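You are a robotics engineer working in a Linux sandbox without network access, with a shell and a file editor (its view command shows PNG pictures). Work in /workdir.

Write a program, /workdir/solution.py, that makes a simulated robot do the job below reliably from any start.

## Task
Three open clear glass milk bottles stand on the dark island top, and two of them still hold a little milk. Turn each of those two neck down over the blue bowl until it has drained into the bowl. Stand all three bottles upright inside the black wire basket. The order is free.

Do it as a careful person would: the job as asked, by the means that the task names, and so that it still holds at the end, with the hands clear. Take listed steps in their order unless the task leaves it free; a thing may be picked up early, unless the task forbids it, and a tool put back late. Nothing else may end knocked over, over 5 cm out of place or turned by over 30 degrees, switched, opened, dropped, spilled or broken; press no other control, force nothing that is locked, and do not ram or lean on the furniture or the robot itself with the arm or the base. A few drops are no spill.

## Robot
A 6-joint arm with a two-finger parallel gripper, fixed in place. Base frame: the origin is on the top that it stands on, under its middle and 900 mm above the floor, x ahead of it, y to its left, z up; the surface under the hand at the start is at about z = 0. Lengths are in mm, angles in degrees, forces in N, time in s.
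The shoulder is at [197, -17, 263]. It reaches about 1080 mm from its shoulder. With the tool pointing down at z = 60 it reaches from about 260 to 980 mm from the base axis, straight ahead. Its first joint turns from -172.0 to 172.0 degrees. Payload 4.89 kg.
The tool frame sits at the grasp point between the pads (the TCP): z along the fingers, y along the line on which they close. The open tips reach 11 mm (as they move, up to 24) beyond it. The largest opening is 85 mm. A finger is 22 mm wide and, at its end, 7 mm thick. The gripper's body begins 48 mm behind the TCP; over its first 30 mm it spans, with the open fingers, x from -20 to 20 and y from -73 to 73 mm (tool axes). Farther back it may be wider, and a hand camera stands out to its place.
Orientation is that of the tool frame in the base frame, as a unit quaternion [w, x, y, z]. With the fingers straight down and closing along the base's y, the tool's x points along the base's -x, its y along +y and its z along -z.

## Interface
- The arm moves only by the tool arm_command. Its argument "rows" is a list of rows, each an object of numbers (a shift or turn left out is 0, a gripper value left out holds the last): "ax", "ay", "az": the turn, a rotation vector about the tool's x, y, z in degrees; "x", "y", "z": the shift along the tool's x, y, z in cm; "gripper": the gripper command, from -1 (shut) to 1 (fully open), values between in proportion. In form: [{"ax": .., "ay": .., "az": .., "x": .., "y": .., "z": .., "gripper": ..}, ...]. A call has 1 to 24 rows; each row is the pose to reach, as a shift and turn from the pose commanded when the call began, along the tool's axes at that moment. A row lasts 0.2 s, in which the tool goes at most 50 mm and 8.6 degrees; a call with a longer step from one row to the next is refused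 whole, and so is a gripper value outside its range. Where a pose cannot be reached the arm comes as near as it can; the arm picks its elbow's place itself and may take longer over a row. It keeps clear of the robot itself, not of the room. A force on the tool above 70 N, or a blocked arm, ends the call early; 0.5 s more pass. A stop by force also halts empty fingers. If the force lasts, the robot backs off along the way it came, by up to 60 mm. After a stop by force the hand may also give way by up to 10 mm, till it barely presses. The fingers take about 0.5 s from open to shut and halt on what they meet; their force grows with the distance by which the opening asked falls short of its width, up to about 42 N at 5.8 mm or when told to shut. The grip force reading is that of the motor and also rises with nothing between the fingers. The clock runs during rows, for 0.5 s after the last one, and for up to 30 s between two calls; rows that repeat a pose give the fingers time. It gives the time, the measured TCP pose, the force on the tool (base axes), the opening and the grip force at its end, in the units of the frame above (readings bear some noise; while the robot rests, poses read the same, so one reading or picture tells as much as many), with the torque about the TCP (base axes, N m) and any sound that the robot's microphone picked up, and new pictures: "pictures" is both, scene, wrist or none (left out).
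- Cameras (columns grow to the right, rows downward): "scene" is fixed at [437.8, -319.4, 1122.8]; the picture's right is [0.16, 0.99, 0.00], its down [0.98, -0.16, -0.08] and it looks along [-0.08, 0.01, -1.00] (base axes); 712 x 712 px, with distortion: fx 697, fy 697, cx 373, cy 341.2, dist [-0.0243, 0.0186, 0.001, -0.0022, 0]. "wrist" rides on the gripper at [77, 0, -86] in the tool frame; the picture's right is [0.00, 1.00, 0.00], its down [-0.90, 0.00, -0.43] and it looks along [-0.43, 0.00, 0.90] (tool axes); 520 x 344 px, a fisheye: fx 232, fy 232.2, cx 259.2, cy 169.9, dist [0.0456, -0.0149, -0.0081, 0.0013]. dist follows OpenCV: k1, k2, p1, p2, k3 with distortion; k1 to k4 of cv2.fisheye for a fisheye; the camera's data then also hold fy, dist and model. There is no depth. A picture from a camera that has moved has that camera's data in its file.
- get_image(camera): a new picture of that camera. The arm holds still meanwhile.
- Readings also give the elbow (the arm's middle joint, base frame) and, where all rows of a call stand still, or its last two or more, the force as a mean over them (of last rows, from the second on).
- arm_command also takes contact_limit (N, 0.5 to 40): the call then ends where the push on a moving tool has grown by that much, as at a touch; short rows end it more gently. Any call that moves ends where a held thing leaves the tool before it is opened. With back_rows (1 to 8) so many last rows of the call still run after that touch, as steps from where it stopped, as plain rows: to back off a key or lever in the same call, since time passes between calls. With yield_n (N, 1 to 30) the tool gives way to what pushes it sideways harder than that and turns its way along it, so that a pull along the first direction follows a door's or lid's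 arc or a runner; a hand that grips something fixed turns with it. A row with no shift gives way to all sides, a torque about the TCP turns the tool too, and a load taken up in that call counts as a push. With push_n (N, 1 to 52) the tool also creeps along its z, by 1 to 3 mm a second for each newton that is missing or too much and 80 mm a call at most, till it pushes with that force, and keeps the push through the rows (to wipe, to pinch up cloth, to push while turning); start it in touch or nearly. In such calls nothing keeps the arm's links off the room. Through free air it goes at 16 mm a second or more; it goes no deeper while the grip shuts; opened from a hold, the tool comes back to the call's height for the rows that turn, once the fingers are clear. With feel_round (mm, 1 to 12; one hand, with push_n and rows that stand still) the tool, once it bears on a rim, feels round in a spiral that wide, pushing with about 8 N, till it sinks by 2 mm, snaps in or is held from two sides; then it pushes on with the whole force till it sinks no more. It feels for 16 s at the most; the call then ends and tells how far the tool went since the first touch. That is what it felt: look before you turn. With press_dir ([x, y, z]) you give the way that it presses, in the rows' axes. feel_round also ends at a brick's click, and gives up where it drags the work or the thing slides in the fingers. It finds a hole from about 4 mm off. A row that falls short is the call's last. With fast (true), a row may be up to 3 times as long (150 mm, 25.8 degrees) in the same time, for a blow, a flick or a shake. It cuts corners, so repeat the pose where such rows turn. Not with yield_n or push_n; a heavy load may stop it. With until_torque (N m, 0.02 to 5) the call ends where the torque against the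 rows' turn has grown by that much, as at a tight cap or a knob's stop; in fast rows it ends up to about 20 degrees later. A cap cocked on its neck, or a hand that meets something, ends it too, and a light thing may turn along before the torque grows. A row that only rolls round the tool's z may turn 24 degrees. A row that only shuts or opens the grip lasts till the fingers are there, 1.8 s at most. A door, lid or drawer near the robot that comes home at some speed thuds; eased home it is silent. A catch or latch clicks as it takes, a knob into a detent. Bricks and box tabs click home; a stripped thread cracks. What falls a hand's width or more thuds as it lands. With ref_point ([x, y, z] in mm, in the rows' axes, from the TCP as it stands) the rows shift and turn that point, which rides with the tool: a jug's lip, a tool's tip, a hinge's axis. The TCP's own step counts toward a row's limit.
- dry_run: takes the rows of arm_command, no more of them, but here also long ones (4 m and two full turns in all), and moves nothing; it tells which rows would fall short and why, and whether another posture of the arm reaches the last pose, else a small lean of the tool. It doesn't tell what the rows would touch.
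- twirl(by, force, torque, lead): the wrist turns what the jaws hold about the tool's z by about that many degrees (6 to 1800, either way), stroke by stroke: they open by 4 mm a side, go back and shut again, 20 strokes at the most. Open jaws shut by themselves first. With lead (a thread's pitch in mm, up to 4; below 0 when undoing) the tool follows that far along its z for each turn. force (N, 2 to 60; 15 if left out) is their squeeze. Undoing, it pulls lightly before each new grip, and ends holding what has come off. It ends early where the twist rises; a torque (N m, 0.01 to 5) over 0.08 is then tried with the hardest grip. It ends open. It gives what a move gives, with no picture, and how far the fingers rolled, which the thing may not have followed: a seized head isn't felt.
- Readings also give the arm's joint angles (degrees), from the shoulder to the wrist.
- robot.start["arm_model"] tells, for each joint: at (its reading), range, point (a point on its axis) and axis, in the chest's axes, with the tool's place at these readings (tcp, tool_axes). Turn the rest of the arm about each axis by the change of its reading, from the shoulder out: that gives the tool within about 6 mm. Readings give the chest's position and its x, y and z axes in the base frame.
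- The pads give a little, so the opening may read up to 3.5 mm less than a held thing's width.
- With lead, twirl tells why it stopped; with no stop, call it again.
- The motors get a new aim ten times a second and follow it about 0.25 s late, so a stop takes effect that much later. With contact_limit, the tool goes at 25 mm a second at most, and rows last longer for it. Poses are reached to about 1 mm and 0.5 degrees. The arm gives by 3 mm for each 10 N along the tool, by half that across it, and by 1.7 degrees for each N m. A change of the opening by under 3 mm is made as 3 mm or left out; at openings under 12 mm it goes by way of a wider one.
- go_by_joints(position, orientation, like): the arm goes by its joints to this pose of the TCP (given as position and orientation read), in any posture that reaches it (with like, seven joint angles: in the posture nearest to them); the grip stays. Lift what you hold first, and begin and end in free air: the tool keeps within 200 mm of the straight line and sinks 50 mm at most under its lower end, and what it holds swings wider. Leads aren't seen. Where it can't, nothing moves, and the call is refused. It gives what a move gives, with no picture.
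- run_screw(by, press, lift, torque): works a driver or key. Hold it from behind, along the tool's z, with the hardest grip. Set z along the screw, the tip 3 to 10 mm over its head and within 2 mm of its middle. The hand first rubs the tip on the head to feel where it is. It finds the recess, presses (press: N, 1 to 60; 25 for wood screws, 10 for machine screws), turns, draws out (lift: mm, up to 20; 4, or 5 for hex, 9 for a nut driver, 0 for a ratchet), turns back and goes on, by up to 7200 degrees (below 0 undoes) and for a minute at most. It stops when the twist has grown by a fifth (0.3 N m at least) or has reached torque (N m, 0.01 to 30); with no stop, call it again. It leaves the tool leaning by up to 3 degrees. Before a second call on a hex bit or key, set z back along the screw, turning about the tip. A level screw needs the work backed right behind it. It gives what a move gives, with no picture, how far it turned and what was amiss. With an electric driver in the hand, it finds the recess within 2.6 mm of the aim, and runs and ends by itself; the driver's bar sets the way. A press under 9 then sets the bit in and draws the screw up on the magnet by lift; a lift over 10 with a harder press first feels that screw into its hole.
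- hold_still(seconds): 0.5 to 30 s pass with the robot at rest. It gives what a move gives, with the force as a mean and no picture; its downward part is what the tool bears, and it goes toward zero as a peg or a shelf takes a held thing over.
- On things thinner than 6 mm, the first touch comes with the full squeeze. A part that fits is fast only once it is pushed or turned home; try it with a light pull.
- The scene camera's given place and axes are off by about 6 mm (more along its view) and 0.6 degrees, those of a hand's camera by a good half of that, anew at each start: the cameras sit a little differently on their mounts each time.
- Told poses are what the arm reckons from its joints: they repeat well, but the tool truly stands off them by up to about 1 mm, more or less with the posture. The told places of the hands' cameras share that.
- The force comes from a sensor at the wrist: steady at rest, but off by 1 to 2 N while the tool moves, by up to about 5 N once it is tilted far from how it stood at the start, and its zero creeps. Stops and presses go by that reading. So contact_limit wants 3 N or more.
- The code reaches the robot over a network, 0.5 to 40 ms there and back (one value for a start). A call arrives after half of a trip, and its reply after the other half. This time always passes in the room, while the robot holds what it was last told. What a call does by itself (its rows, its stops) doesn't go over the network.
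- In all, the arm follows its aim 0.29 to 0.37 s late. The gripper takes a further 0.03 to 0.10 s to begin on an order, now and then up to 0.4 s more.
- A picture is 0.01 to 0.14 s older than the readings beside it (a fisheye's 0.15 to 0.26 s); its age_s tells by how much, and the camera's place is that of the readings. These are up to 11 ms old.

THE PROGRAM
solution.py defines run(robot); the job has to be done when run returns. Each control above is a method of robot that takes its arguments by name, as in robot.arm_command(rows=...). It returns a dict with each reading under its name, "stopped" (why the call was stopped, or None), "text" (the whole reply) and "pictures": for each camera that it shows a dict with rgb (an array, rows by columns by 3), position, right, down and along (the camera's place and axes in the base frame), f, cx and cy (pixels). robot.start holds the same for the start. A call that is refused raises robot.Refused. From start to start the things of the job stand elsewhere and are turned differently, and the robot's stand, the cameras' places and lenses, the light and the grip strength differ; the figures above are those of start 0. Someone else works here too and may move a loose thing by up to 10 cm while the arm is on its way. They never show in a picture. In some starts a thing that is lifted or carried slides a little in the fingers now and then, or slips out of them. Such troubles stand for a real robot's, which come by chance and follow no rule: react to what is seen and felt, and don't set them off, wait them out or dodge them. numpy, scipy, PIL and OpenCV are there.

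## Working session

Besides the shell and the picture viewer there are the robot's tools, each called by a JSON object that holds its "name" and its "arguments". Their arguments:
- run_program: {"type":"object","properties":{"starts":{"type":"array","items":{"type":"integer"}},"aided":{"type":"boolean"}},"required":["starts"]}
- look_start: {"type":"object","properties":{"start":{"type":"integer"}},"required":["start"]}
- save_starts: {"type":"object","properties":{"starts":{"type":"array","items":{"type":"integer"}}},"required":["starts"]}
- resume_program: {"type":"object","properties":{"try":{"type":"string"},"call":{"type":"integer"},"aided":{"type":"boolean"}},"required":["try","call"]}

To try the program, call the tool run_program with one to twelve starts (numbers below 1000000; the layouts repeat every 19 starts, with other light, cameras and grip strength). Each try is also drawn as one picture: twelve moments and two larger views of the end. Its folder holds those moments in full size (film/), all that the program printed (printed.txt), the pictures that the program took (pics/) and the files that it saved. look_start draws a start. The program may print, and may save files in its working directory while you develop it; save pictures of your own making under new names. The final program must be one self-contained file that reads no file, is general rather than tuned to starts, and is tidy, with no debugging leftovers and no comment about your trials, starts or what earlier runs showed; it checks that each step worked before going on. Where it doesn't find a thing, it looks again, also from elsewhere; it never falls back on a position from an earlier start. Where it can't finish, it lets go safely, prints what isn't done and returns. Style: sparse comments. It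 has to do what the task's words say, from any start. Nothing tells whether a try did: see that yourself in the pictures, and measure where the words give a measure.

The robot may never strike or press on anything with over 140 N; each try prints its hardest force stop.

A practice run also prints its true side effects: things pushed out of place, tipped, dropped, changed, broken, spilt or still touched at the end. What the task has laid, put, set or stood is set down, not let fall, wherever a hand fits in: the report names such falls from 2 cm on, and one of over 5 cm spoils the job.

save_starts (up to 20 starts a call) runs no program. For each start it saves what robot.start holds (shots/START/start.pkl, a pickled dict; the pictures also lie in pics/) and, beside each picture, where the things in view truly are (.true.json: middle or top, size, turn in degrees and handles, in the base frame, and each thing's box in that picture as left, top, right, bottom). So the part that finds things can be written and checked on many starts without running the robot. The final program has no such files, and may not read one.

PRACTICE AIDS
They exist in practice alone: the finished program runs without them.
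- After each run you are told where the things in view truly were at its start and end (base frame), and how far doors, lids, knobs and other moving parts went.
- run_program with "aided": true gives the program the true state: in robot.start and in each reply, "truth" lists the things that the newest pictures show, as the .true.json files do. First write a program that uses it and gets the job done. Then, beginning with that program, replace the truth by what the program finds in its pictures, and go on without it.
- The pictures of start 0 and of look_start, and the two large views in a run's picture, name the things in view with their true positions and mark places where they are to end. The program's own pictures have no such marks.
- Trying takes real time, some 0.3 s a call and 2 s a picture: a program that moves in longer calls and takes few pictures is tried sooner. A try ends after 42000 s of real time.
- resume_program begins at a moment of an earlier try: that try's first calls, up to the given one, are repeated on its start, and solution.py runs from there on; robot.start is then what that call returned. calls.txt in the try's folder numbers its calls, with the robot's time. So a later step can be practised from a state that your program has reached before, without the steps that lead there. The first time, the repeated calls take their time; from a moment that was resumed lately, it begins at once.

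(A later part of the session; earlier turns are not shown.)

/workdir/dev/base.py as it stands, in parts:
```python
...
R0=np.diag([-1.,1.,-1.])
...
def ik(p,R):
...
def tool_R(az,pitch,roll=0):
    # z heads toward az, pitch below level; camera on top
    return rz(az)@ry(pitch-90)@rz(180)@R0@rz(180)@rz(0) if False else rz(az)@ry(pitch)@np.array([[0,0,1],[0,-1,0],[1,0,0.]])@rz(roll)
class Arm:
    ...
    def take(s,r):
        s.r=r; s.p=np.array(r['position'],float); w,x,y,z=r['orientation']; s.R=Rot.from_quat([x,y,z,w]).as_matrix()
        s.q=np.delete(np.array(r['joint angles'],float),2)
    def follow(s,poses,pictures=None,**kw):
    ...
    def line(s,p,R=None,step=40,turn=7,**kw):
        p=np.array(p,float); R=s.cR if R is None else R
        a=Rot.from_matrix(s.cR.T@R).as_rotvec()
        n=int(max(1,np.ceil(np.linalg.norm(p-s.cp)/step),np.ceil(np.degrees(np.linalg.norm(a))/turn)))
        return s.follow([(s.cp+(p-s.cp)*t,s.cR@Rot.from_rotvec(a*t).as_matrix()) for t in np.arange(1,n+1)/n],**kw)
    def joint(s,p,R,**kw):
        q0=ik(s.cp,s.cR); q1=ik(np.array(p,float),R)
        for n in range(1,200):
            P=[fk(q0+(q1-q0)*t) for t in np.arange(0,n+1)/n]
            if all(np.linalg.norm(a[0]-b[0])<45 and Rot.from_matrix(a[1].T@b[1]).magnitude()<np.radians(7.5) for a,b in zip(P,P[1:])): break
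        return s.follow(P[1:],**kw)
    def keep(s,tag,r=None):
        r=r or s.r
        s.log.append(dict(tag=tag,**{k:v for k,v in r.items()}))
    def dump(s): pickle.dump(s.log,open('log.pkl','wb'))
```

View /workdir/dev/a.png

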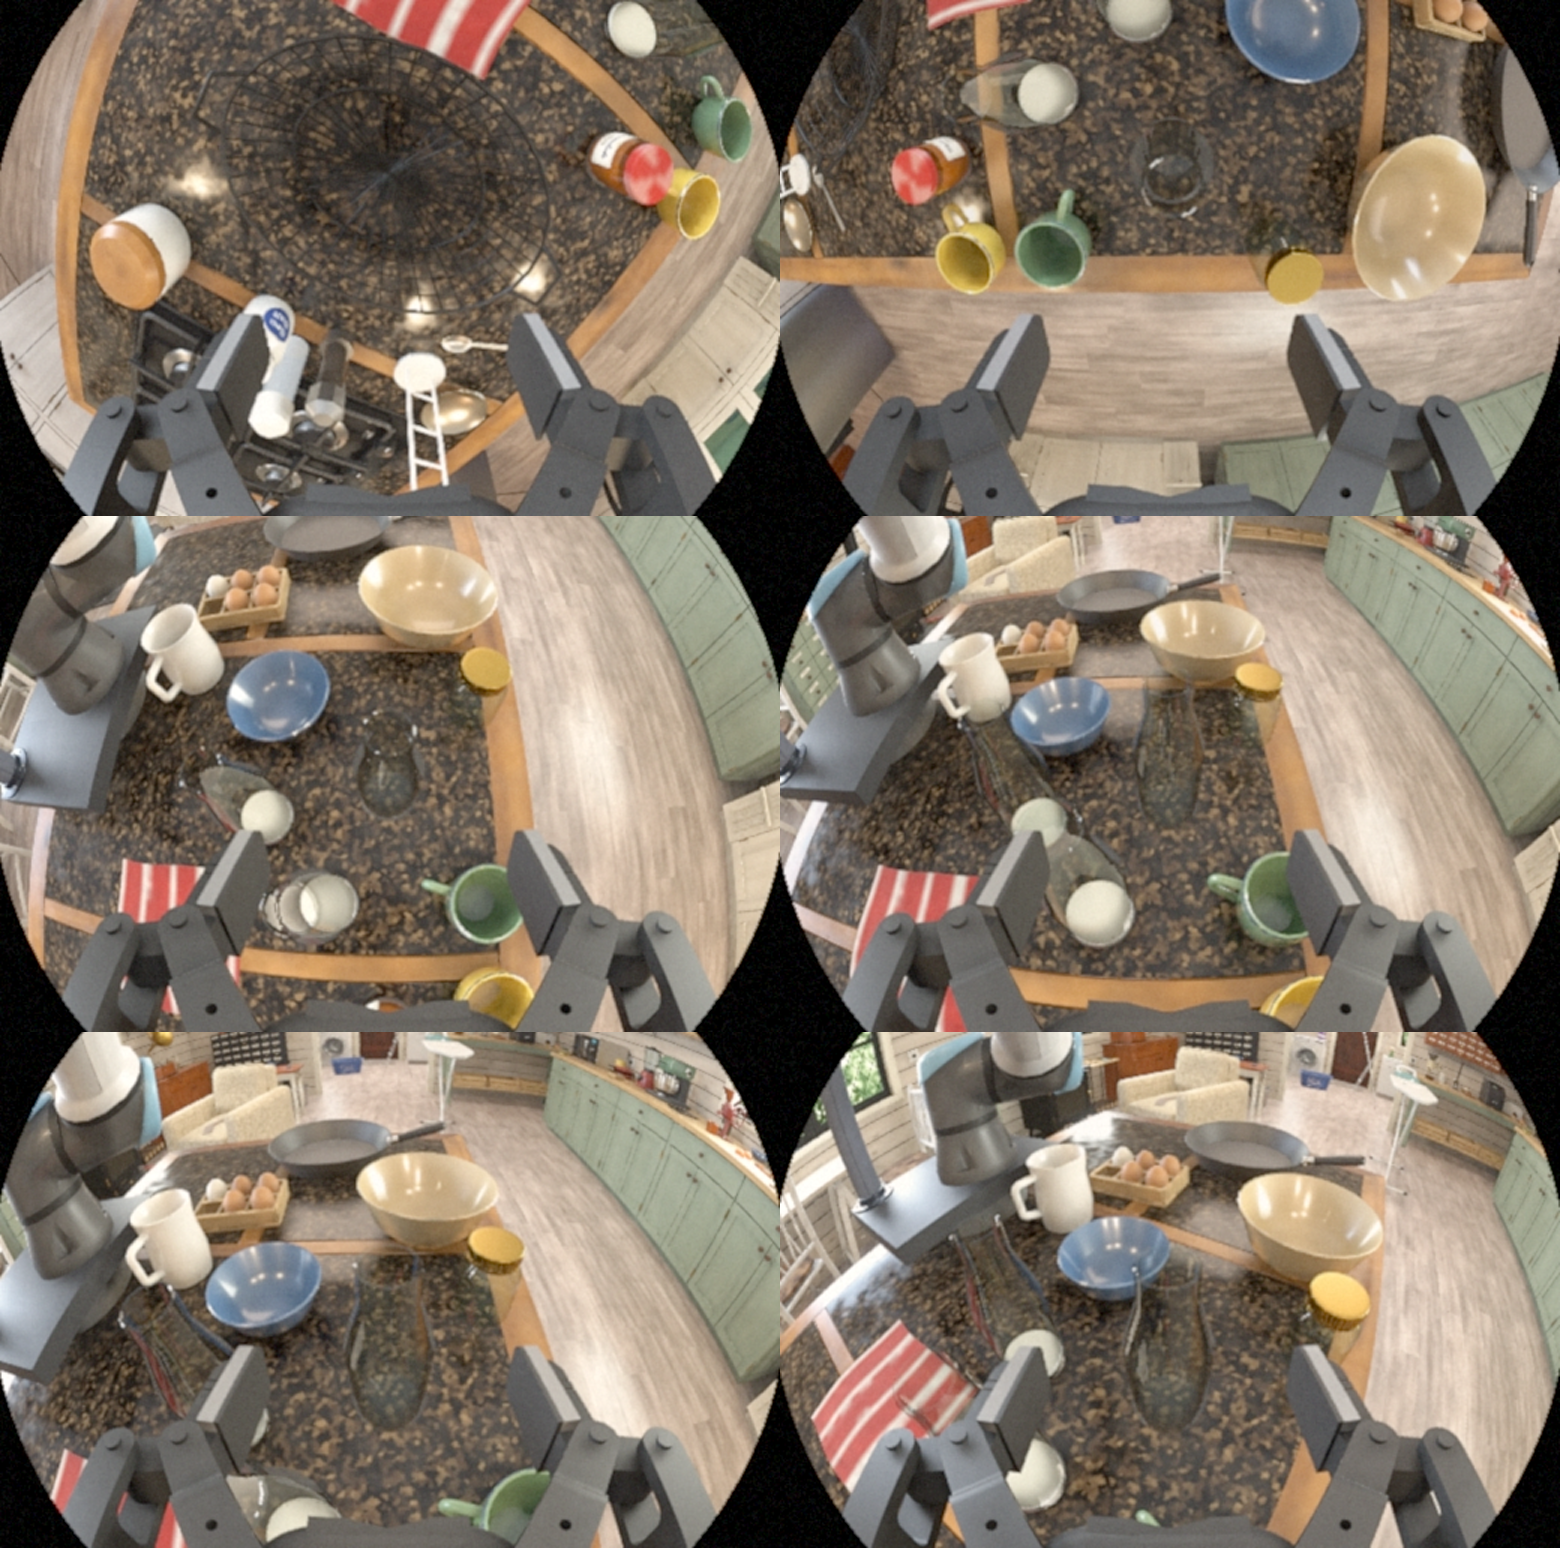

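```bash
cd /workdir; cat >> dev/base.py <<'E'
def sweep(A,a,b,step=40,turn=7,**kw):
    a,b=np.array(a,float),np.array(b,float)
    n=int(max(1,np.ceil(np.linalg.norm(b[:3]-a[:3])/step),np.ceil(np.abs(b[3:]-a[3:]).sum()/turn)))
    return A.follow([((c:=a+(b-a)*t)[:3],tool_R(*c[3:])) for t in np.arange(1,n+1)/n],**kw)
E
cat > dev/ex2.py <<'E'
def run(robot):
    A=Arm(robot)
    def st(tag):
        r=A.r; print(tag,A.p,A.q,r['ft_force'],r['moment'],r['gripper_width'],r['finger_force'],r['clock']); A.keep(tag)
    x,y=470,-300
    c=[x+10,y-60,300,100,20,0]
    A.joint(c[:3],tool_R(*c[3:]))
    def go(d,**kw):
        nonlocal c
        sweep(A,c,d,**kw); c=list(d)
    go([x,y,230,100,20,0],pictures='wrist'); st('above')
    go([x,y,165,100,20,0],step=20,pictures='wrist'); st('at')
    A.take(robot.hold_still(seconds=1)); st('still')
    A.grip=-1; go(c,pictures='wrist'); st('shut')
    go([x,y,185,100,20,0],step=10); A.take(robot.hold_still(seconds=1)); st('lift')
    go([x,y,400,100,20,0],pictures='both'); st('up')
    go([390,-35,400,210,20,0],pictures='both'); st('over')
    s=-1
    go([390,-35,260,210,20,0]); A.take(robot.hold_still(seconds=1)); st('over2')
    go([390,-35,200,210,20,s*70],pictures='both'); st('70')
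    for roll,z,pitch in [(80,185,20),(90,170,20),(100,160,20),(110,160,20),(125,160,18),(140,160,14),(160,165,10)]:
        go([390,-35,z,210,pitch,s*roll],turn=2,pictures='both'); st(f'r{roll}'); print(A.r['text'].split('\n')[-1])
    A.take(robot.hold_still(seconds=3)); st('held')
    go([390,-35,200,210,20,s*70]); go([390,-35,260,210,20,0],pictures='both'); A.keep('back'); A.take(robot.hold_still(seconds=1)); st('back')
    go([390,-35,400,210,20,0])
    go([260,-610,400,30,20,0],pictures='both'); st('basket')
    go([260,-610,190,30,20,0],pictures='both'); st('low')
    go([260,-610,150,30,20,0],step=4,contact_limit=5); st('touch')
    A.grip=1; A.follow([(A.cp,A.cR)],pictures='both'); st('open')
    A.line(A.cp+[0,0,100],pictures='both'); st('clear')
    A.dump()
E
cat dev/base.py dev/ex2.py > solution.py; python3 -c "
from solution import *
for c in ([470,-300,165,100,20,0],[390,-35,400,210,20,0],[390,-35,165,210,10,-160],[390,-35,165,210,10,160],[325,-320,400,120,20,0],[290,-466,400,75,20,0],[260,-610,400,30,20,0],[260,-610,170,30,20,0]): print(ik(np.array(c[:3],float),tool_R(*c[3:])).round())
"
```

```text
[-61.  47.  76.  54.  72.   7.]
[ -6.  13.  92.  39. 124. -14.]
[  -5.   36.  103.   62.  125. -167.]
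[ -5.  36. 103.  62. 125. 153.]
[-66.  29.  70.  29.  95.  -2.]
[-87.  39.  54.  24.  73.   6.]
[-100.   40.   53.   32.   44.   22.]
[-100.   50.   71.   60.   44.   22.]
```

{"name": "run_program", "arguments": {"starts": [0], "aided": true}}

```text
start 0: the program ran to its end; ended at 67 s after 30 calls; force stops 0; side effects: none; picture: runs/003_start0/film.png
truly, at the start (base frame, mm): capped milk bottle middle [383.0, -194.0, 95.0], turned -90.0 degrees; soup bowl middle [390.0, -35.0, 30.0], turned 106.0 degrees; wire basket top [325.0, -610.0, 4.0], turned -180.0 degrees; capped milk bottle middle [470.0, -300.0, 95.0], turned -180.0 degrees; capped milk bottle middle [541.0, -160.0, 95.0], turned 82.0 degrees; dish cloth middle [248.0, -372.0, 1.0], its own corners [[350.0, -260.0, 3.0], [142.0, -269.0, 1.0], [150.0, -478.0, 1.0], [358.0, -469.0, 2.0]], 100% lying open; wire basket middle [325.0, -610.0, 52.0], turned -180.0 degrees
truly, at the end (base frame, mm): capped milk bottle middle [383.0, -194.0, 95.0], turned -90.0 degrees; soup bowl middle [390.0, -35.0, 30.0], turned 106.0 degrees; wire basket top [325.0, -610.0, 4.0], turned -180.0 degrees; capped milk bottle middle [258.0, -611.0, 100.0], turned 98.0 degrees; capped milk bottle middle [541.0, -160.0, 95.0], turned 82.0 degrees; wire basket middle [325.0, -610.0, 52.0], turned -180.0 degrees; salt jar lid middle [281.0, -860.0, 99.0], turned 155.0 degrees; pepper mill top middle [381.0, -850.0, 118.0], turned to -0.0 degrees (shut 0.0, open 360.0); salt shaker lid middle [331.0, -895.0, 130.0], turned -180.0 degrees; salt jar middle [281.0, -860.0, 52.0], turned 155.0 degrees; sugar pot lid middle [92.0, -840.0, 78.0], turned -180.0 degrees; pepper mill middle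 [381.0, -850.0, 50.0], turned -180.0 degrees; dish cloth middle [248.0, -372.0, 1.0], its own corners [[350.0, -260.0, 3.0], [142.0, -269.0, 1.0], [150.0, -478.0, 1.0], [358.0, -469.0, 2.0]], 100% lying open; salt shaker middle [331.0, -895.0, 55.0], turned -180.0 degrees; sugar pot middle [92.0, -840.0, 34.0], turned -180.0 degrees; spoon stand middle [511.0, -840.0, 135.0], turned -180.0 degrees
truly, parts that move: pepper mill top turns from 0 (shut) to 360 (open) degrees: -0 at the start, -0 to -0 on the way, -0 at the end
.3, -6.3] [-0.52, -0.01, 0.35] 43.5 39.0 29.1
chest axes: [[1.0, 0.0, -0.0001], [0.0, 1.0, 0.0], [0.0001, 0.0, 1.0]]
r100 [389.8 -35.  160.3] [  -6.1   30.6  108.1   72.9  123.6 -114. ] [-0.8, 2.3, -5.9] [-0.46, -0.08, 0.36] 43.5 39.0 30.9
chest axes: [[1.0, 0.0, 0.0], [0.0, 1.0, 0.0], [0.0, 0.0, 1.0]]
r110 [389.7 -34.9 160.4] [  -6.1   30.6  108.1   72.8  123.5 -123.7] [-0.7, 2.2, -6.5] [-0.47, -0.01, 0.3] 43.5 39.1 32.6
chest axes: [[1.0, 0.0, 0.0], [0.0, 1.0, 0.0], [0.0, 0.0, 1.0]]
r125 [390.1 -34.8 160.5] [  -5.9   31.9  107.1   70.8  123.8 -137.4] [-1.4, 1.4, -6.5] [-0.39, -0.02, 0.28] 43.5 38.6 35.2
chest axes: [[1.0, 0.0, 0.0], [0.0, 1.0, 0.0], [0.0, 0.0, 1.0]]
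r140 [390.1 -35.2 160.1] [  -5.6   34.5  105.3   66.8  124.4 -149.6] [-1.5, 2.5, -5.8] [-0.31, -0.05, 0.43] 43.5 39.2 38.0
chest axes: [[1.0, 0.0, 0.0], [0.0, 1.0, 0.0], [0.0, 0.0, 1.0]]
r160 [390.4 -35.  164.7] [  -5.3   36.6  103.3   62.   124.8 -166.8] [-0.9, 2.0, -6.9] [-0.29, 0.16, 0.32] 43.5 38.7 41.1
chest axes: [[1.0, 0.0, 0.0], [0.0, 1.0, 0.0], [0.0, 0.0, 1.0]]
held [390.3 -35.  164.6] [  -5.3   36.6  103.3   61.9  124.8 -166.7] [-1.2, 1.8, -6.8] [-0.28, 0.14, 0.32] 43.5 38.5 44.7
back [389.8 -34.5 260.2] [ -6.   21.2 103.9  59.3 123.5 -14.4] [-1.3, 2.0, -6.4] [-0.28, 0.23, 0.32] 40.5 37.6 53.0
basket [ 259.6 -609.9  400.2] [-100.4   39.7   53.1   32.    44.5   22. ] [0.4, -0.6, -3.3] [0.01, 0.03, 0.05] 40.5 37.3 61.2
low [ 260.4 -610.   190. ] [-100.4   48.4   69.8   57.4   44.5   22. ] [0.5, -0.9, -3.7] [0.06, -0.02, 0.12] 40.5 36.8 63.1
STOP clock: 64.5
position: [260.6, -609.9, 184.4]
orientation: [-0.15, 0.791, 0.212, 0.554]
ft_force: [0.4, -1.4, -2.4]
moment: [-0.01, 0.14, 0.17]
gripper_width: 40.5
finger_force: 37.3
joint angles: [-100.3, 48.7, 0.0, 70.1, 58.1, 44.4, 22.0]
elbow: [9.9, -315.2, 543.0]
joints allow a turn about the tool's z of: [150.0, -190.0]
chest position: [-0.1, -0.2, 263.1]
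chest axes: [[1.0, 0.0, 0.0], [0.0, 1.0, 0.0001], [0.0, -0.0001, 1.0]]
stopped in row 4: the force on the tool changed by as much as was asked; the commanded pose now lies on the row's line, as far along as the tool got
touch [ 260.6 -609.9  184.4] [-100.3   48.7   70.1   58.1   44.4   22. ] [0.4, -1.4, -2.4] [-0.01, 0.14, 0.17] 40.5 37.3 64.5
open [ 260.1 -609.8  184.1] [-100.4   48.8   70.1   58.1   44.5   22. ] [0.0, -0.6, 0.9] [-0.03, 0.08, 0.05] 84.8 0.1 65.8
clear [ 260.3 -609.3  284.7] [-100.4   42.8   65.    47.2   44.5   22.1] [0.4, -0.9, -0.1] [0.05, -0.03, 0.09] 84.8 0.2 67.2
```

```bash
cd /workdir; grep -v "^chest" runs/003_start0/printed.txt | head -10;  cat > dev/z.py <<'E'
import pickle, json, numpy as np, cv2
L=pickle.load(open('runs/003_start0/log.pkl','rb'))
g=lambda a:(255*(a/255.)**0.7).astype(np.uint8)
D={l['tag']:l for l in L if l.get('pictures')}
print(list(D))
ims=[g(D[t]['pictures']['wrist']['rgb'][:,:,::-1]) for t in ['above','at','shut','up','70','r90','r100','r110','r125','r160','back','low']]
cv2.imwrite('dev/a.png',np.vstack([np.hstack(ims[i:i+3]) for i in (0,3,6,9)]))
for t in D:
    print(t,[ (x['name'][-6:],x['centre'],x.get('tilt'),{k:v for k,v in x.items() if k not in ('name','centre','tilt','size','yaw','foot_top_z')}) for x in D[t]['truth'] if ('bottle' in x['name'] and (x['centre'][2]>96)) or ('milk' in x['name'] and 'bottle' not in x['name'] and 'jug' not in x['name'])])
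E
python3 dev/z.py
```

```text
above [ 470.2 -299.6  231.1] [-60.5  42.6  72.9  46.5  71.7   6.7] [0.1, 1.8, -0.9] [0.04, 0.01, 0.02] 85.2 0.1 5.7
at [ 470.1 -299.7  165.3] [-60.5  47.1  75.5  53.6  71.8   6.7] [-1.2, 1.5, -1.5] [0.11, -0.03, -0.15] 85.2 0.1 7.2
still [ 470.1 -299.7  165.4] [-60.5  47.1  75.6  53.7  71.8   6.8] [-1.1, 1.5, -1.3] [0.1, -0.03, -0.14] 85.2 0.0 8.8
shut [ 470.  -300.1  165.8] [-60.6  47.1  75.5  53.6  71.8   6.6] [-1.3, 0.8, -1.1] [0.1, -0.05, -0.12] 46.4 41.5 10.8
lift [ 470.2 -299.9  185.7] [-60.5  45.6  74.9  51.6  71.8   6.6] [-0.4, 0.9, -4.7] [0.08, 0.0, -0.09] 46.4 41.6 13.5
up [ 469.5 -299.6  400.8] [-60.6  36.   58.4  25.5  71.8   6.6] [-0.1, 1.2, -5.3] [0.15, 0.03, -0.04] 46.4 41.1 15.5
over [389.9 -34.8 400.1] [ -6.1  13.2  92.1  39.4 123.5 -14.1] [-0.9, 1.9, -6.8] [-0.27, 0.22, 0.3] 44.0 40.8 19.4
over2 [389.9 -34.8 260.4] [ -6.   21.2 103.8  59.2 123.6 -14. ] [-1.0, 2.0, -5.8] [-0.22, 0.16, 0.34] 44.0 40.4 22.5
70 [390.1 -35.2 200.3] [ -6.1  26.2 107.   68.  123.5 -84. ] [0.9, 2.1, -5.1] [-0.44, -0.17, 0.25] 44.0 41.4 25.3
r80 [390.7 -34.9 185.1] [ -6.1  27.8 107.5  70.  123.6 -93.9] [0.1, 1.8, -5.5] [-0.44, -0.08, 0.22] 44.0 39.8 27.0
['above', 'at', 'shut', 'up', 'over', '70', 'r80', 'r90', 'r100', 'r110', 'r125', 'r140', 'r160', 'back', 'basket', 'low', 'open', 'clear']
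above []
at []
shut []
up [('bottle', [470.0, -299.0, 330.0], 0, {})]
over [('bottle', [390.0, -34.0, 327.0], 0, {})]
70 [('bottle', [345.0, 13.0, 169.0], 64, {})]
r80 [('bottle', [342.0, 16.0, 165.0], 74, {})]
r90 [('bottle', [337.0, 16.0, 163.0], 83, {})]
r100 [('bottle', [334.0, 13.0, 164.0], 92, {})]
r110 [('bottle', [332.0, 8.0, 175.0], 101, {})]
r125 [('bottle', [333.0, -1.0, 192.0], 115, {})]
r140 [('bottle', [338.0, -13.0, 207.0], 129, {})]
r160 [('bottle', [350.0, -30.0, 226.0], 146, {})]
back [('bottle', [393.0, -33.0, 181.0], 1, {})]
basket [('bottle', [257.0, -611.0, 316.0], 0, {})]
low [('bottle', [257.0, -611.0, 106.0], 0, {})]
open [('bottle', [258.0, -611.0, 100.0], 0, {})]
clear [('bottle', [258.0, -611.0, 100.0], 0, {})]
```

View /workdir/dev/a.png

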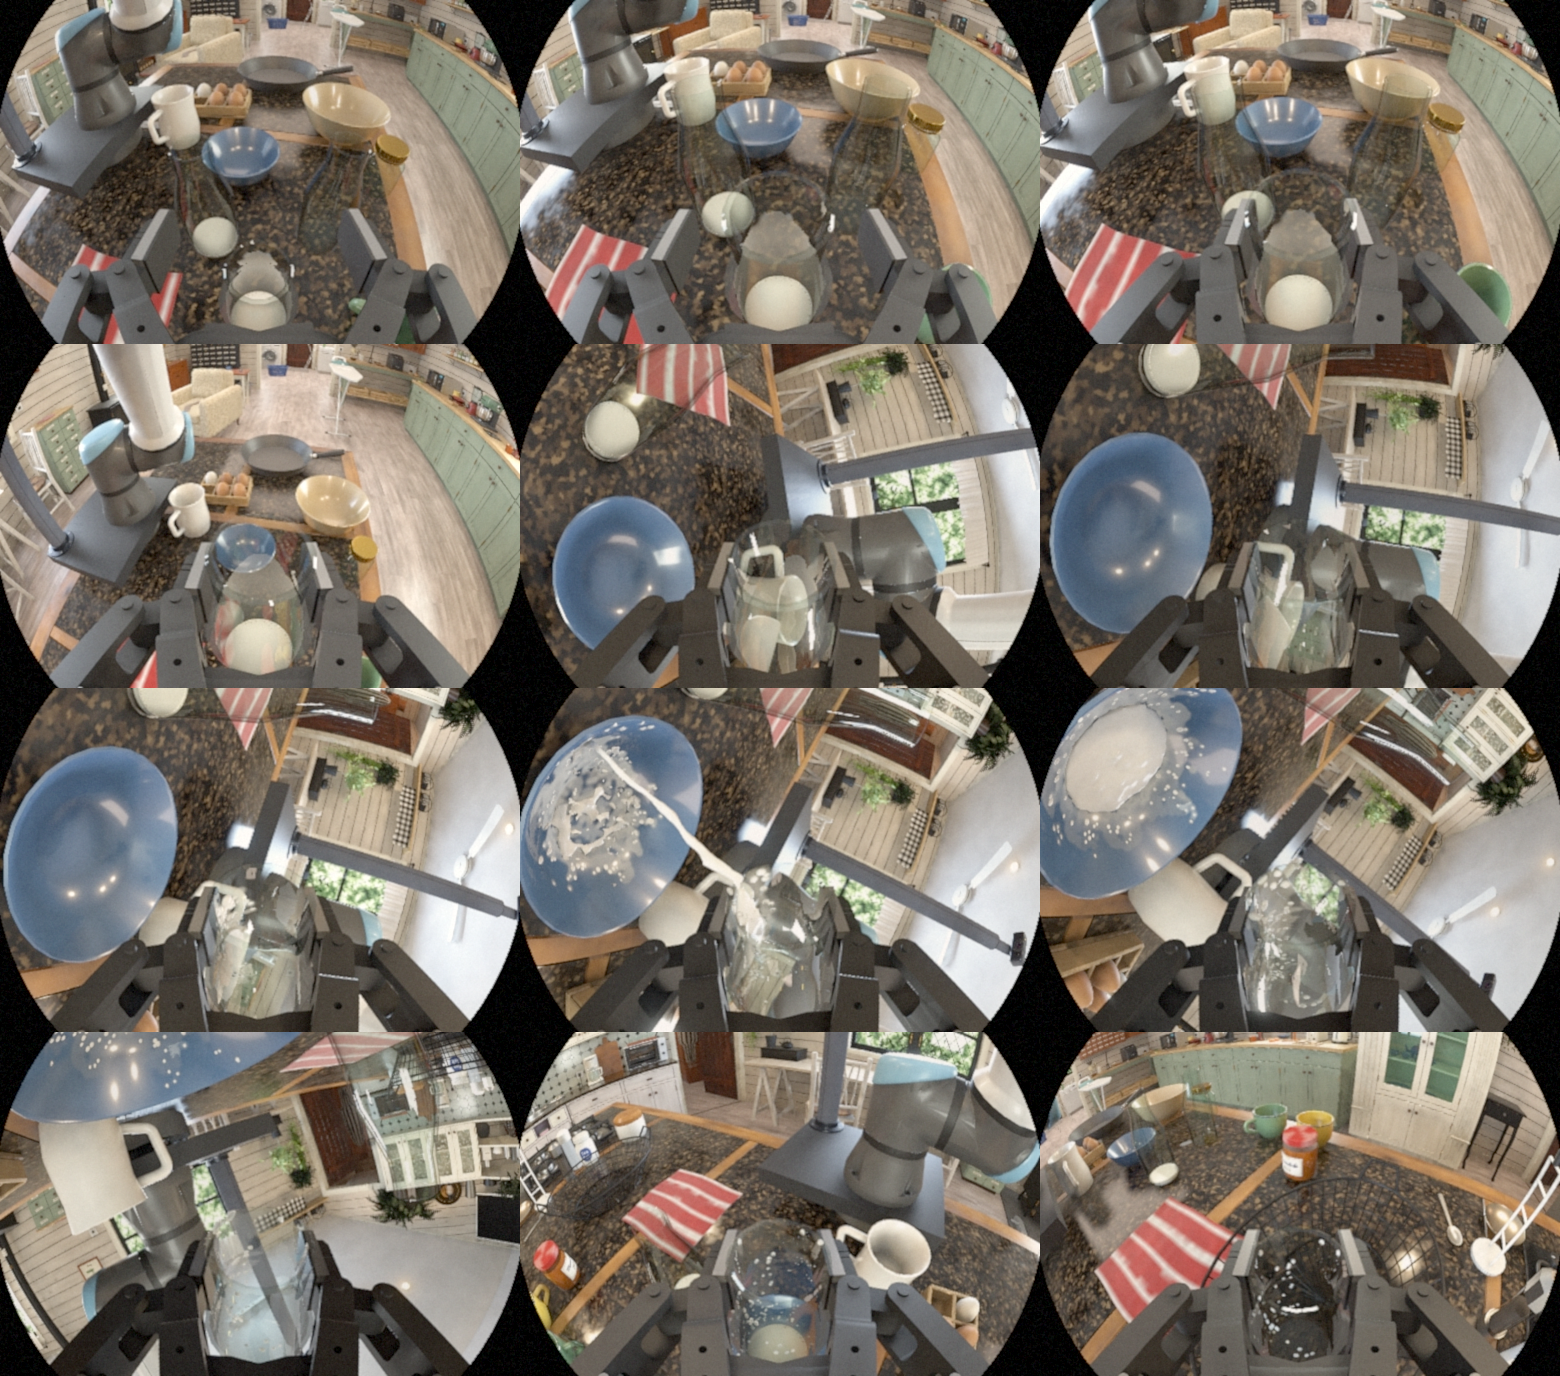

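```bash
cd /workdir; ls . dev runs; cat runs/003_start0/calls.txt | head -40 | cut -c1-160;  cat > dev/z.py <<'E'
import pickle, json, numpy as np, cv2
L=pickle.load(open('runs/003_start0/log.pkl','rb'))
g=lambda a:(255*(a/255.)**0.7).astype(np.uint8)
D={l['tag']:l for l in L if l.get('pictures')}
ims=[cv2.resize(g(D[t]['pictures']['scene']['rgb'][220:460,440:680,::-1]),None,fx=2,fy=2,interpolation=cv2.INTER_CUBIC) for t in ['r100','r160','basket']]
cv2.imwrite('dev/a.png',np.hstack(ims))
E
python3 dev/z.py
```

```text
.:
dev
pics
runs
shots
solution.py
start0

dev:
a.png
base.py
ex1.py
ex2.py
z.py

runs:
002_start0
003_start0
1 4.4 s arm_command
2 5.7 s arm_command
3 7.2 s arm_command
4 8.8 s hold_still
5 10.8 s arm_command
6 12.0 s arm_command
7 13.5 s hold_still
8 15.5 s arm_command
9 19.4 s arm_command
10 21.0 s arm_command
11 22.5 s hold_still
12 25.3 s arm_command
13 27.0 s arm_command
14 29.1 s arm_command
15 30.9 s arm_command
16 32.6 s arm_command
17 35.2 s arm_command
18 38.0 s arm_command
19 41.1 s arm_command
20 44.7 s hold_still
21 48.4 s arm_command
22 51.4 s arm_command
23 53.0 s hold_still
24 54.5 s arm_command
25 60.0 s arm_command
26 61.2 s arm_command
27 63.1 s arm_command
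28 64.5 s arm_command
29 65.8 s arm_command
30 67.2 s arm_command
```

View /workdir/dev/a.png

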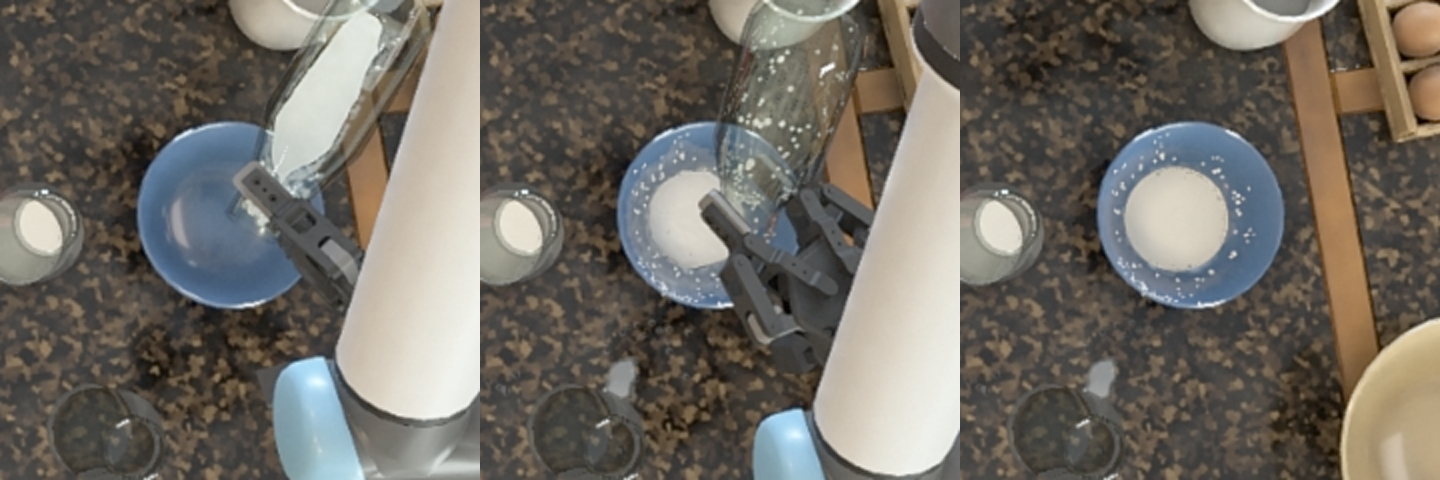

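```bash
cd /workdir; cat > dev/ex3.py <<'E'
def run(robot):
    A=Arm(robot)
    def st(tag):
        r=A.r; print(tag,A.p,r['ft_force'],r['gripper_width'],r['finger_force']); A.keep(tag)
    x,y=541,-160
    c=[x,y,300,165,10,0]
    A.joint(c[:3],tool_R(*c[3:]))
    def go(d,**kw):
        nonlocal c
        sweep(A,c,d,**kw); c=list(d)
    for z in (200,195,190,185,180,175,170,165,160,150,140,130,120,110,100,90):
        A.grip=1; go([x,y,z,165,10,0],step=20)
        A.grip=-1; go(c); st(f'z{z}')
        if z>90: A.grip=1; go(c)
    go([x,y,400,165,10,0])
    go([x+100,y-130,500,130,10,0])
    go([x+200,y-130,500,80,10,0])
    go([x+200,y-130,500,80,10,90],pictures='both'); st('show')
    print([t for t in A.r['truth'] if 'bottle' in t['name']])
    go([x+200,y-130,500,80,10,0]);go([x+100,y-130,500,130,10,0]); go([x,y,400,165,10,0]); go([x,y,120,165,10,0],pictures='wrist'); st('back')
    print([t for t in A.r['truth'] if 'bottle' in t['name']])
    go([x,y,80,165,10,0],step=4,contact_limit=4); A.grip=1; A.follow([(A.cp,A.cR)])
    A.dump()
E
cat dev/base.py dev/ex3.py > solution.py; python3 -c "
from solution import *
for c in ([541,-160,90,165,10,0],[541,-160,400,165,10,0],[641,-290,500,130,10,0],[741,-290,500,80,10,0],[741,-290,500,80,10,90]): print(ik(np.array(c[:3],float),tool_R(*c[3:])))
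"
```

```text
[-27.67324629  65.04224505  57.6766027   42.96333466 102.47758334
  -2.2361561 ]
[-27.67324629  49.4886939   40.31152774  10.04470855 102.47758334
  -2.2361561 ]
None
None
None
```

```bash
cd /workdir; sed -i 's/\[x+100,y-130,500,130,10,0\]/[x+60,y-60,400,110,10,0]/g; s/\[x+200,y-130,500,80,10,/[x+200,y-100,400,50,10,/g' dev/ex3.py; cat dev/base.py dev/ex3.py > solution.py; python3 -c "
from solution import *
for c in ([601,-220,400,110,10,0],[741,-260,400,50,10,0],[741,-260,400,50,10,90]): print(ik(np.array(c[:3],float),tool_R(*c[3:])))
"
```

```text
[-45.59158126  53.73911865  32.48056928   7.17844323  65.98597699
   4.50565824]
[-51.20585847  32.84164565  72.53963439  57.59989426  14.97632743
  41.23511572]
[-51.20585847  32.84164565  72.53963439  57.59989426  14.97632743
 131.23511572]
```

{"name": "run_program", "arguments": {"starts": [0], "aided": true}}

```text
start 0: the program ran to its end; ended at 97 s after 58 calls; force stops 0; side effects: none; picture: runs/004_start0/film.png
truly, at the start (base frame, mm): capped milk bottle middle [383.0, -194.0, 95.0], turned -90.0 degrees; soup bowl middle [390.0, -35.0, 30.0], turned 106.0 degrees; wire basket top [325.0, -610.0, 4.0], turned -180.0 degrees; capped milk bottle middle [470.0, -300.0, 95.0], turned -180.0 degrees; capped milk bottle middle [541.0, -160.0, 95.0], turned 82.0 degrees; dish cloth middle [248.0, -372.0, 1.0], its own corners [[350.0, -260.0, 3.0], [142.0, -269.0, 1.0], [150.0, -478.0, 1.0], [358.0, -469.0, 2.0]], 100% lying open; wire basket middle [325.0, -610.0, 52.0], turned -180.0 degrees
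truly, at the end (base frame, mm): capped milk bottle middle [383.0, -194.0, 95.0], turned -90.0 degrees; soup bowl middle [390.0, -35.0, 30.0], turned 106.0 degrees; wire basket top [325.0, -610.0, 4.0], turned -180.0 degrees; capped milk bottle middle [470.0, -300.0, 95.0], turned -180.0 degrees; capped milk bottle middle [541.0, -160.0, 95.0], turned 83.0 degrees; jar lid middle [660.0, -30.0, 99.0], turned -180.0 degrees; empty jar middle [660.0, -30.0, 52.0], turned -180.0 degrees; breakfast cup middle [634.0, -294.0, 33.0], turned 160.0 degrees; breakfast cup middle [643.0, -424.0, 33.0], turned -165.0 degrees; preserve jar middle [540.0, -450.0, 46.0], turned -110.0 degrees; batter bowl middle [600.0, 140.0, 46.0], turned -180.0 degrees; dish cloth middle [248.0, -372.0, 1.0], its own corners [[350.0, -260.0, 3.0], [142.0, -269.0, 1.0], [150.0, -478.0, 1.0], [358.0, -469.0, 2.0]], 100% lying open; milk jug middle [216.0, 29.0, 60.0], turned -100.0 degrees; egg middle [324.0, 183.0, 36.0], turned -176.0 degrees; egg middle [272.0, 179.0, 36.0], turned -176.0 degrees
z200 [ 541.3 -159.9  200.5] [-1.1, 2.5, -2.9] 43.2 40.6
z195 [ 541.2 -159.7  195.5] [-0.2, 1.8, -2.6] 43.2 41.6
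z190 [ 541.4 -159.9  190.1] [-0.8, 2.2, -2.2] 43.2 41.8
z185 [ 540.5 -159.7  185.3] [0.0, 2.6, -3.3] 43.2 41.1
z180 [ 540.6 -159.8  180.4] [-1.4, 3.0, -2.2] 43.2 42.1
z175 [ 540.7 -159.6  175.2] [-1.7, 3.1, -2.0] 43.2 41.8
z170 [ 540.7 -159.6  170.9] [-1.7, 2.8, -2.4] 43.2 41.7
z165 [ 541.3 -159.7  166. ] [-0.6, 2.3, -3.2] 46.4 41.7
z160 [ 541.  -159.6  160.7] [-0.9, 2.9, -2.8] 49.1 41.4
z150 [ 541.1 -159.8  151.4] [0.3, 2.9, 1.3] 55.3 41.5
z140 [ 541.1 -159.5  140.6] [-1.1, 3.3, -2.7] 61.5 41.8
z130 [ 541.3 -159.7  131.5] [1.3, 2.5, 1.0] 67.2 42.2
z120 [ 540.9 -159.7  120.7] [-1.1, 2.9, -2.0] 72.8 41.9
z110 [ 541.2 -159.7  110.6] [-0.6, 2.6, -3.1] 73.3 41.4
z100 [ 540.6 -159.3  101.3] [-2.1, 2.6, -2.4] 72.8 42.1
z90 [ 540.6 -159.5   90.9] [0.4, 2.4, -2.6] 72.8 41.5
show [ 741.4 -259.6  401.3] [0.0, -0.4, -3.7] 72.8 41.8
[{'name': 'capped milk bottle', 'centre': [383.0, -194.0, 95.0], 'size': [74.0, 74.0, 190.0], 'yaw': -90.0, 'tilt': 0, 'foot_top_z': [0.0, 190.0]}, {'name': 'capped milk bottle', 'centre': [470.0, -300.0, 95.0], 'size': [74.0, 74.0, 190.0], 'yaw': -180.0, 'tilt': 0, 'foot_top_z': [0.0, 190.0]}, {'name': 'capped milk bottle', 'centre': [745.0, -262.0, 401.0], 'size': [74.0, 74.0, 190.0], 'yaw': -101.0, 'tilt': 88, 'foot_top_z': [360.0, 443.0]}]
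back [ 541.4 -160.5  121.2] [-1.7, 3.0, -6.4] 72.8 41.3
[{'name': 'capped milk bottle', 'centre': [383.0, -194.0, 95.0], 'size': [74.0, 74.0, 190.0], 'yaw': -90.0, 'tilt': 0, 'foot_top_z': [0.0, 190.0]}, {'name': 'capped milk bottle', 'centre': [470.0, -300.0, 95.0], 'size': [74.0, 74.0, 190.0], 'yaw': -180.0, 'tilt': 0, 'foot_top_z': [0.0, 190.0]}, {'name': 'capped milk bottle', 'centre': [540.0, -160.0, 125.0], 'size': [74.0, 74.0, 190.0], 'yaw': 83.0, 'tilt': 0, 'foot_top_z': [30.0, 221.0]}]
STOP clock: 95.8
position: [541.0, -160.1, 91.0]
orientation: [-0.636, 0.099, 0.761, 0.085]
ft_force: [-2.0, 3.2, -5.9]
moment: [0.04, 0.35, 0.38]
gripper_width: 72.8
finger_force: 41.9
joint angles: [-27.7, 64.8, 0.0, 57.8, 43.1, 102.5, -2.4]
elbow: [404.0, -171.9, 444.1]
joints allow a turn about the tool's z of: [170.0, -170.0]
chest position: [-0.1, -0.2, 263.1]
chest axes: [[1.0, 0.0, 0.0], [0.0, 1.0, 0.0], [0.0, 0.0, 1.0]]
stopped in row 10: the force on the tool changed by as much as was asked; the commanded pose now lies on the row's line, as far along as the tool got
```

```bash
cd /workdir; cat > dev/z.py <<'E'
import pickle, json, numpy as np, cv2
L=pickle.load(open('runs/004_start0/log.pkl','rb'))
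D={l['tag']:l for l in L if l.get('pictures')}
a=cv2.resize(D['show']['pictures']['scene']['rgb'][520:712,380:620,::-1],(625,500),interpolation=cv2.INTER_CUBIC)
b=cv2.resize(D['back']['pictures']['wrist']['rgb'][:,:,::-1],(756,500),interpolation=cv2.INTER_CUBIC)
cv2.imwrite('dev/a.png',np.hstack([a,b]))
E
python3 dev/z.py
```

```text
(no output)
```

View /workdir/dev/a.png

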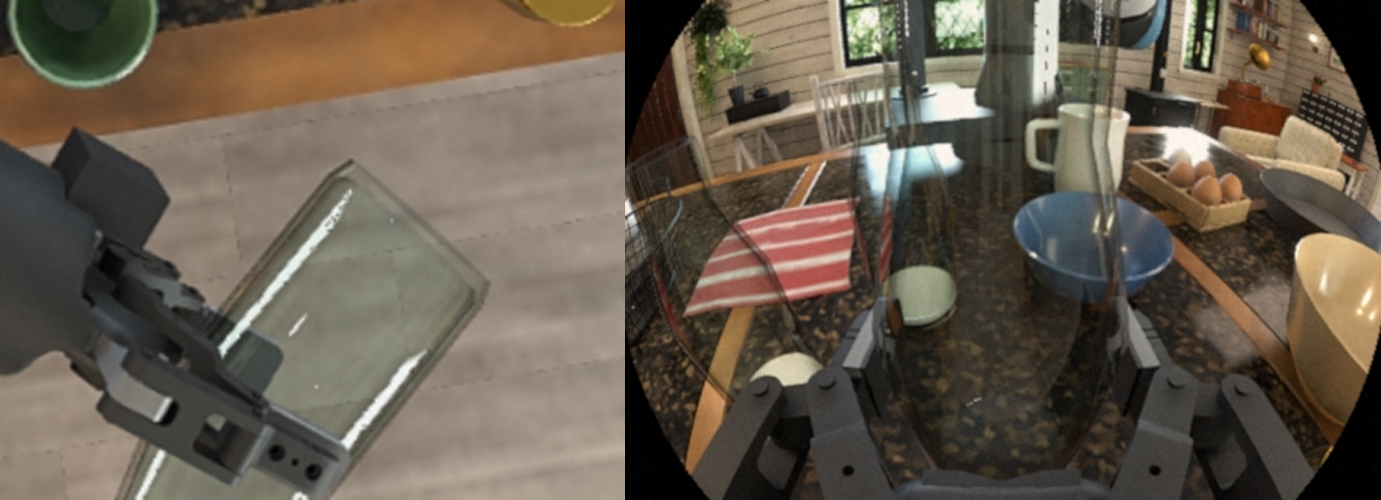

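```bash
cd /workdir; cat >> dev/base.py <<'E'
def project(cam,P):
    d=np.asarray(P,float)-cam['position']
    x,y,z=d@cam['right'],d@cam['down'],d@cam['along']
    k=cam['dist']
    if cam['model']=='fisheye':
        r=np.hypot(x,y)+1e-9; t=np.arctan2(r,z); t2=t*t
        s=t*(1+t2*(k[0]+t2*(k[1]+t2*(k[2]+t2*k[3]))))/r
        u,v=x*s,y*s
    else:
        x,y=x/z,y/z; r2=x*x+y*y; s=1+r2*(k[0]+r2*(k[1]+r2*k[4]))
        u=x*s+2*k[2]*x*y+k[3]*(r2+2*x*x); v=y*s+k[2]*(r2+2*y*y)+2*k[3]*x*y
    return np.stack([cam['f']*u+cam['cx'],cam['fy']*v+cam['cy']],-1)
E
cat > dev/ex4.py <<'E'
def run(robot):
    A=Arm(robot)
    A.joint([600,-330,450],R0)
    A.joint([520,-250,520],tool_R(60,5,0))
    A.joint([520,-250,520],tool_R(60,5,90),pictures='scene'); A.keep('side')
    A.joint([520,-250,520],tool_R(60,5,0),pictures='scene'); A.keep('top')
    A.grip=0.0; A.line(A.cp,pictures='scene'); A.keep('half'); print(A.r['gripper_width'])
    for g in (0.2,0.4,0.6,0.8,1): A.grip=g; A.line(A.cp); print(g,A.r['gripper_width'])
    A.dump()
E
cat dev/base.py dev/ex4.py > solution.py; python3 -c "
from solution import *
for c in ([520,-250,520,60,5,0],[520,-250,520,60,5,90]): print(ik(np.array(c[:3],float),tool_R(*c[3:])))
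"
```

```text
[-67.08925783  20.52372842  72.54124684  11.31956744  37.37670201
   6.57633856]
[-67.08925783  20.52372842  72.54124684  11.31956744  37.37670201
  96.57633856]
```

{"name": "run_program", "arguments": {"starts": [0], "aided": true}}

```text
start 0: the program ran to its end; ended at 22 s after 10 calls; force stops 0; side effects: none; picture: runs/005_start0/film.png
truly, at the start (base frame, mm): capped milk bottle middle [383.0, -194.0, 95.0], turned -90.0 degrees; soup bowl middle [390.0, -35.0, 30.0], turned 106.0 degrees; wire basket top [325.0, -610.0, 4.0], turned -180.0 degrees; capped milk bottle middle [470.0, -300.0, 95.0], turned -180.0 degrees; capped milk bottle middle [541.0, -160.0, 95.0], turned 82.0 degrees; dish cloth middle [248.0, -372.0, 1.0], its own corners [[350.0, -260.0, 3.0], [142.0, -269.0, 1.0], [150.0, -478.0, 1.0], [358.0, -469.0, 2.0]], 100% lying open; wire basket middle [325.0, -610.0, 52.0], turned -180.0 degrees
truly, at the end (base frame, mm): capped milk bottle middle [383.0, -194.0, 95.0], turned -90.0 degrees; soup bowl middle [390.0, -35.0, 30.0], turned 106.0 degrees; capped milk bottle middle [470.0, -300.0, 95.0], turned -180.0 degrees; capped milk bottle middle [541.0, -160.0, 95.0], turned 82.0 degrees
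42.8
0.2 50.8
0.4 60.0
0.6 68.0
0.8 76.8
1 85.2
```

```bash
cd /workdir; cat > dev/z.py <<'E'
import pickle, json, numpy as np, cv2
from base import *
L=pickle.load(open('runs/005_start0/log.pkl','rb'))
out=[]
for l,ax in zip(L[:2],(0,1)):
    p=np.array(l['position']); w,x,y,z=l['orientation']; R=Rot.from_quat([x,y,z,w]).as_matrix()
    a,zz=np.meshgrid(np.arange(-130,130,.5),np.arange(-320,40,.5))
    P=p+a[...,None]*R[:,ax]+zz[...,None]*R[:,2]
    c=l['pictures']['scene']; uv=project(c,P).astype(np.float32)
    im=cv2.remap((255*(c['rgb'][:,:,::-1]/255.)**.6).astype(np.uint8),uv[...,0],uv[...,1],cv2.INTER_CUBIC)
    for t in range(-100,101,50): cv2.line(im,(2*(t+130),0),(2*(t+130),720),(0,255,0),1)
    for t in range(-300,1,50): cv2.line(im,(0,2*(t+320)),(520,2*(t+320)),(0,255,0),1)
    out.append(im)
cv2.imwrite('dev/a.png',np.hstack(out))
E
python3 dev/z.py
```

```text
(no output)
```

View /workdir/dev/a.png

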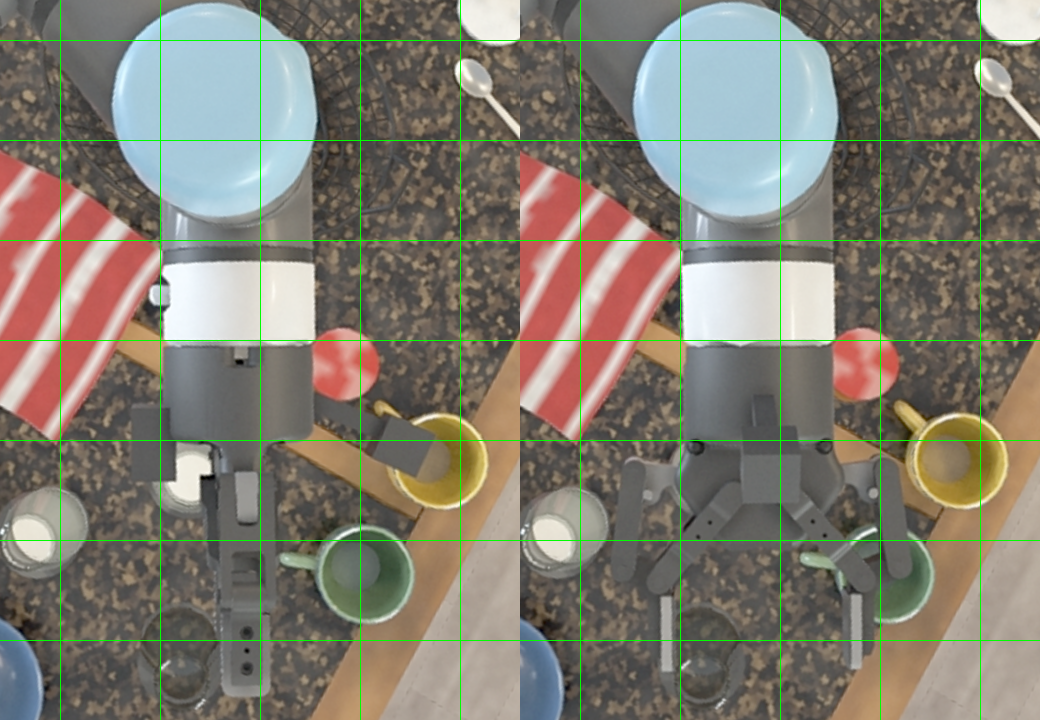

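```bash
cd /workdir; cat > dev/ex5.py <<'E'
def ok(q): return q is not None and -115<q[0]<115 and 15<q[2]<150 and 12<q[4]<165 and abs(q[5])<170 and -55<q[3]<260
def campose(c,az):
    R=tool_R(az,64.5); return np.array(c,float)-R@np.array([77,0,-86.]),R
def run(robot):
    A=Arm(robot); A.keep('start'); seen=[]
    def note():
        seen.extend(A.r['truth'])
    for r,az in [(380,55),(640,45),(660,15),(380,15),(380,-25),(660,-12),(660,-40),(380,-65),(660,-68)]:
        c=[60+r*np.cos(np.radians(az)),r*np.sin(np.radians(az)),450]
        A.joint(*campose(c,az+180),pictures='both' if (r,az) in ((380,55),(380,-65),(660,-68),(640,45)) else 'wrist'); A.keep('survey'); note()
    K=[t for t in seen if t['name']=='wire basket' and 'centre' in t]
    if K:
        k=np.array(K[-1]['centre']); az=np.degrees(np.arctan2(k[1],k[0]-60))
        for da in (0,120,240):
            c=[k[0]+60*np.cos(np.radians(az+da+60)),k[1]+60*np.sin(np.radians(az+da+60)),380]
            for h in (180,150,120,90):
                p,R=campose(c,az+h)
                if ok(ik(p,R)): A.joint(p,R,pictures='wrist'); A.keep('basket'); break
    B=[np.array(t['centre']) for t in A.r['truth'] if 'bottle' in t['name']]
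    for i,b in enumerate(B):
        az=np.degrees(np.arctan2(b[1],b[0]-60))
        for da in (60,180,300):
            c=[b[0]+120*np.cos(np.radians(az+da)),b[1]+120*np.sin(np.radians(az+da)),370]
            for h in (180,150,120,90):
                p,R=campose(c,az+h)
                if ok(ik(p,R)): A.joint(p,R,pictures='wrist'); A.keep(f'near{i}'); break
        for h in (130,110,90,70):
            R=tool_R(az+h,20); p=np.array([b[0],b[1],245])-90*np.array([np.cos(np.radians(az+h)),np.sin(np.radians(az+h)),0])
            if ok(ik(p+[0,0,90],R)) and ok(ik(p,R)) and ik(p,R)[2]>30:
                A.joint(p+[0,0,90],R); A.line(p,pictures='wrist'); A.keep(f'pre{i}'); A.line(p+[0,0,90]); break
    A.dump()
E
cat dev/base.py dev/ex5.py > solution.py; python3 -c "
from solution import *
for r,az in [(380,55),(640,45),(660,15),(380,15),(380,-25),(660,-12),(660,-40),(380,-65),(660,-68)]:
    c=[60+r*np.cos(np.radians(az)),r*np.sin(np.radians(az)),450]
    p,R=campose(c,az+180); print(p.round(),ik(p,R).round())
"
```

```text
[297. 338. 339.] [ 40.   4.  99.  78.  96. -14.]
[536. 476. 339.] [35. 42. 45. 62. 94. -9.]
[729. 179. 339.] [ 5. 46. 38. 59. 94. -9.]
[458. 107. 339.] [ -0.   4.  99.  78.  96. -14.]
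[ 434. -174.  339.] [-40.   4.  99.  78.  96. -14.]
[ 737. -144.  339.] [-22.  46.  38.  59.  94.  -9.]
[ 590. -445.  339.] [-50.  46.  38.  59.  94.  -9.]
[ 234. -374.  339.] [-80.   4.  99.  78.  96. -14.]
[ 319. -642.  339.] [-78.  46.  38.  59.  94.  -9.]
```

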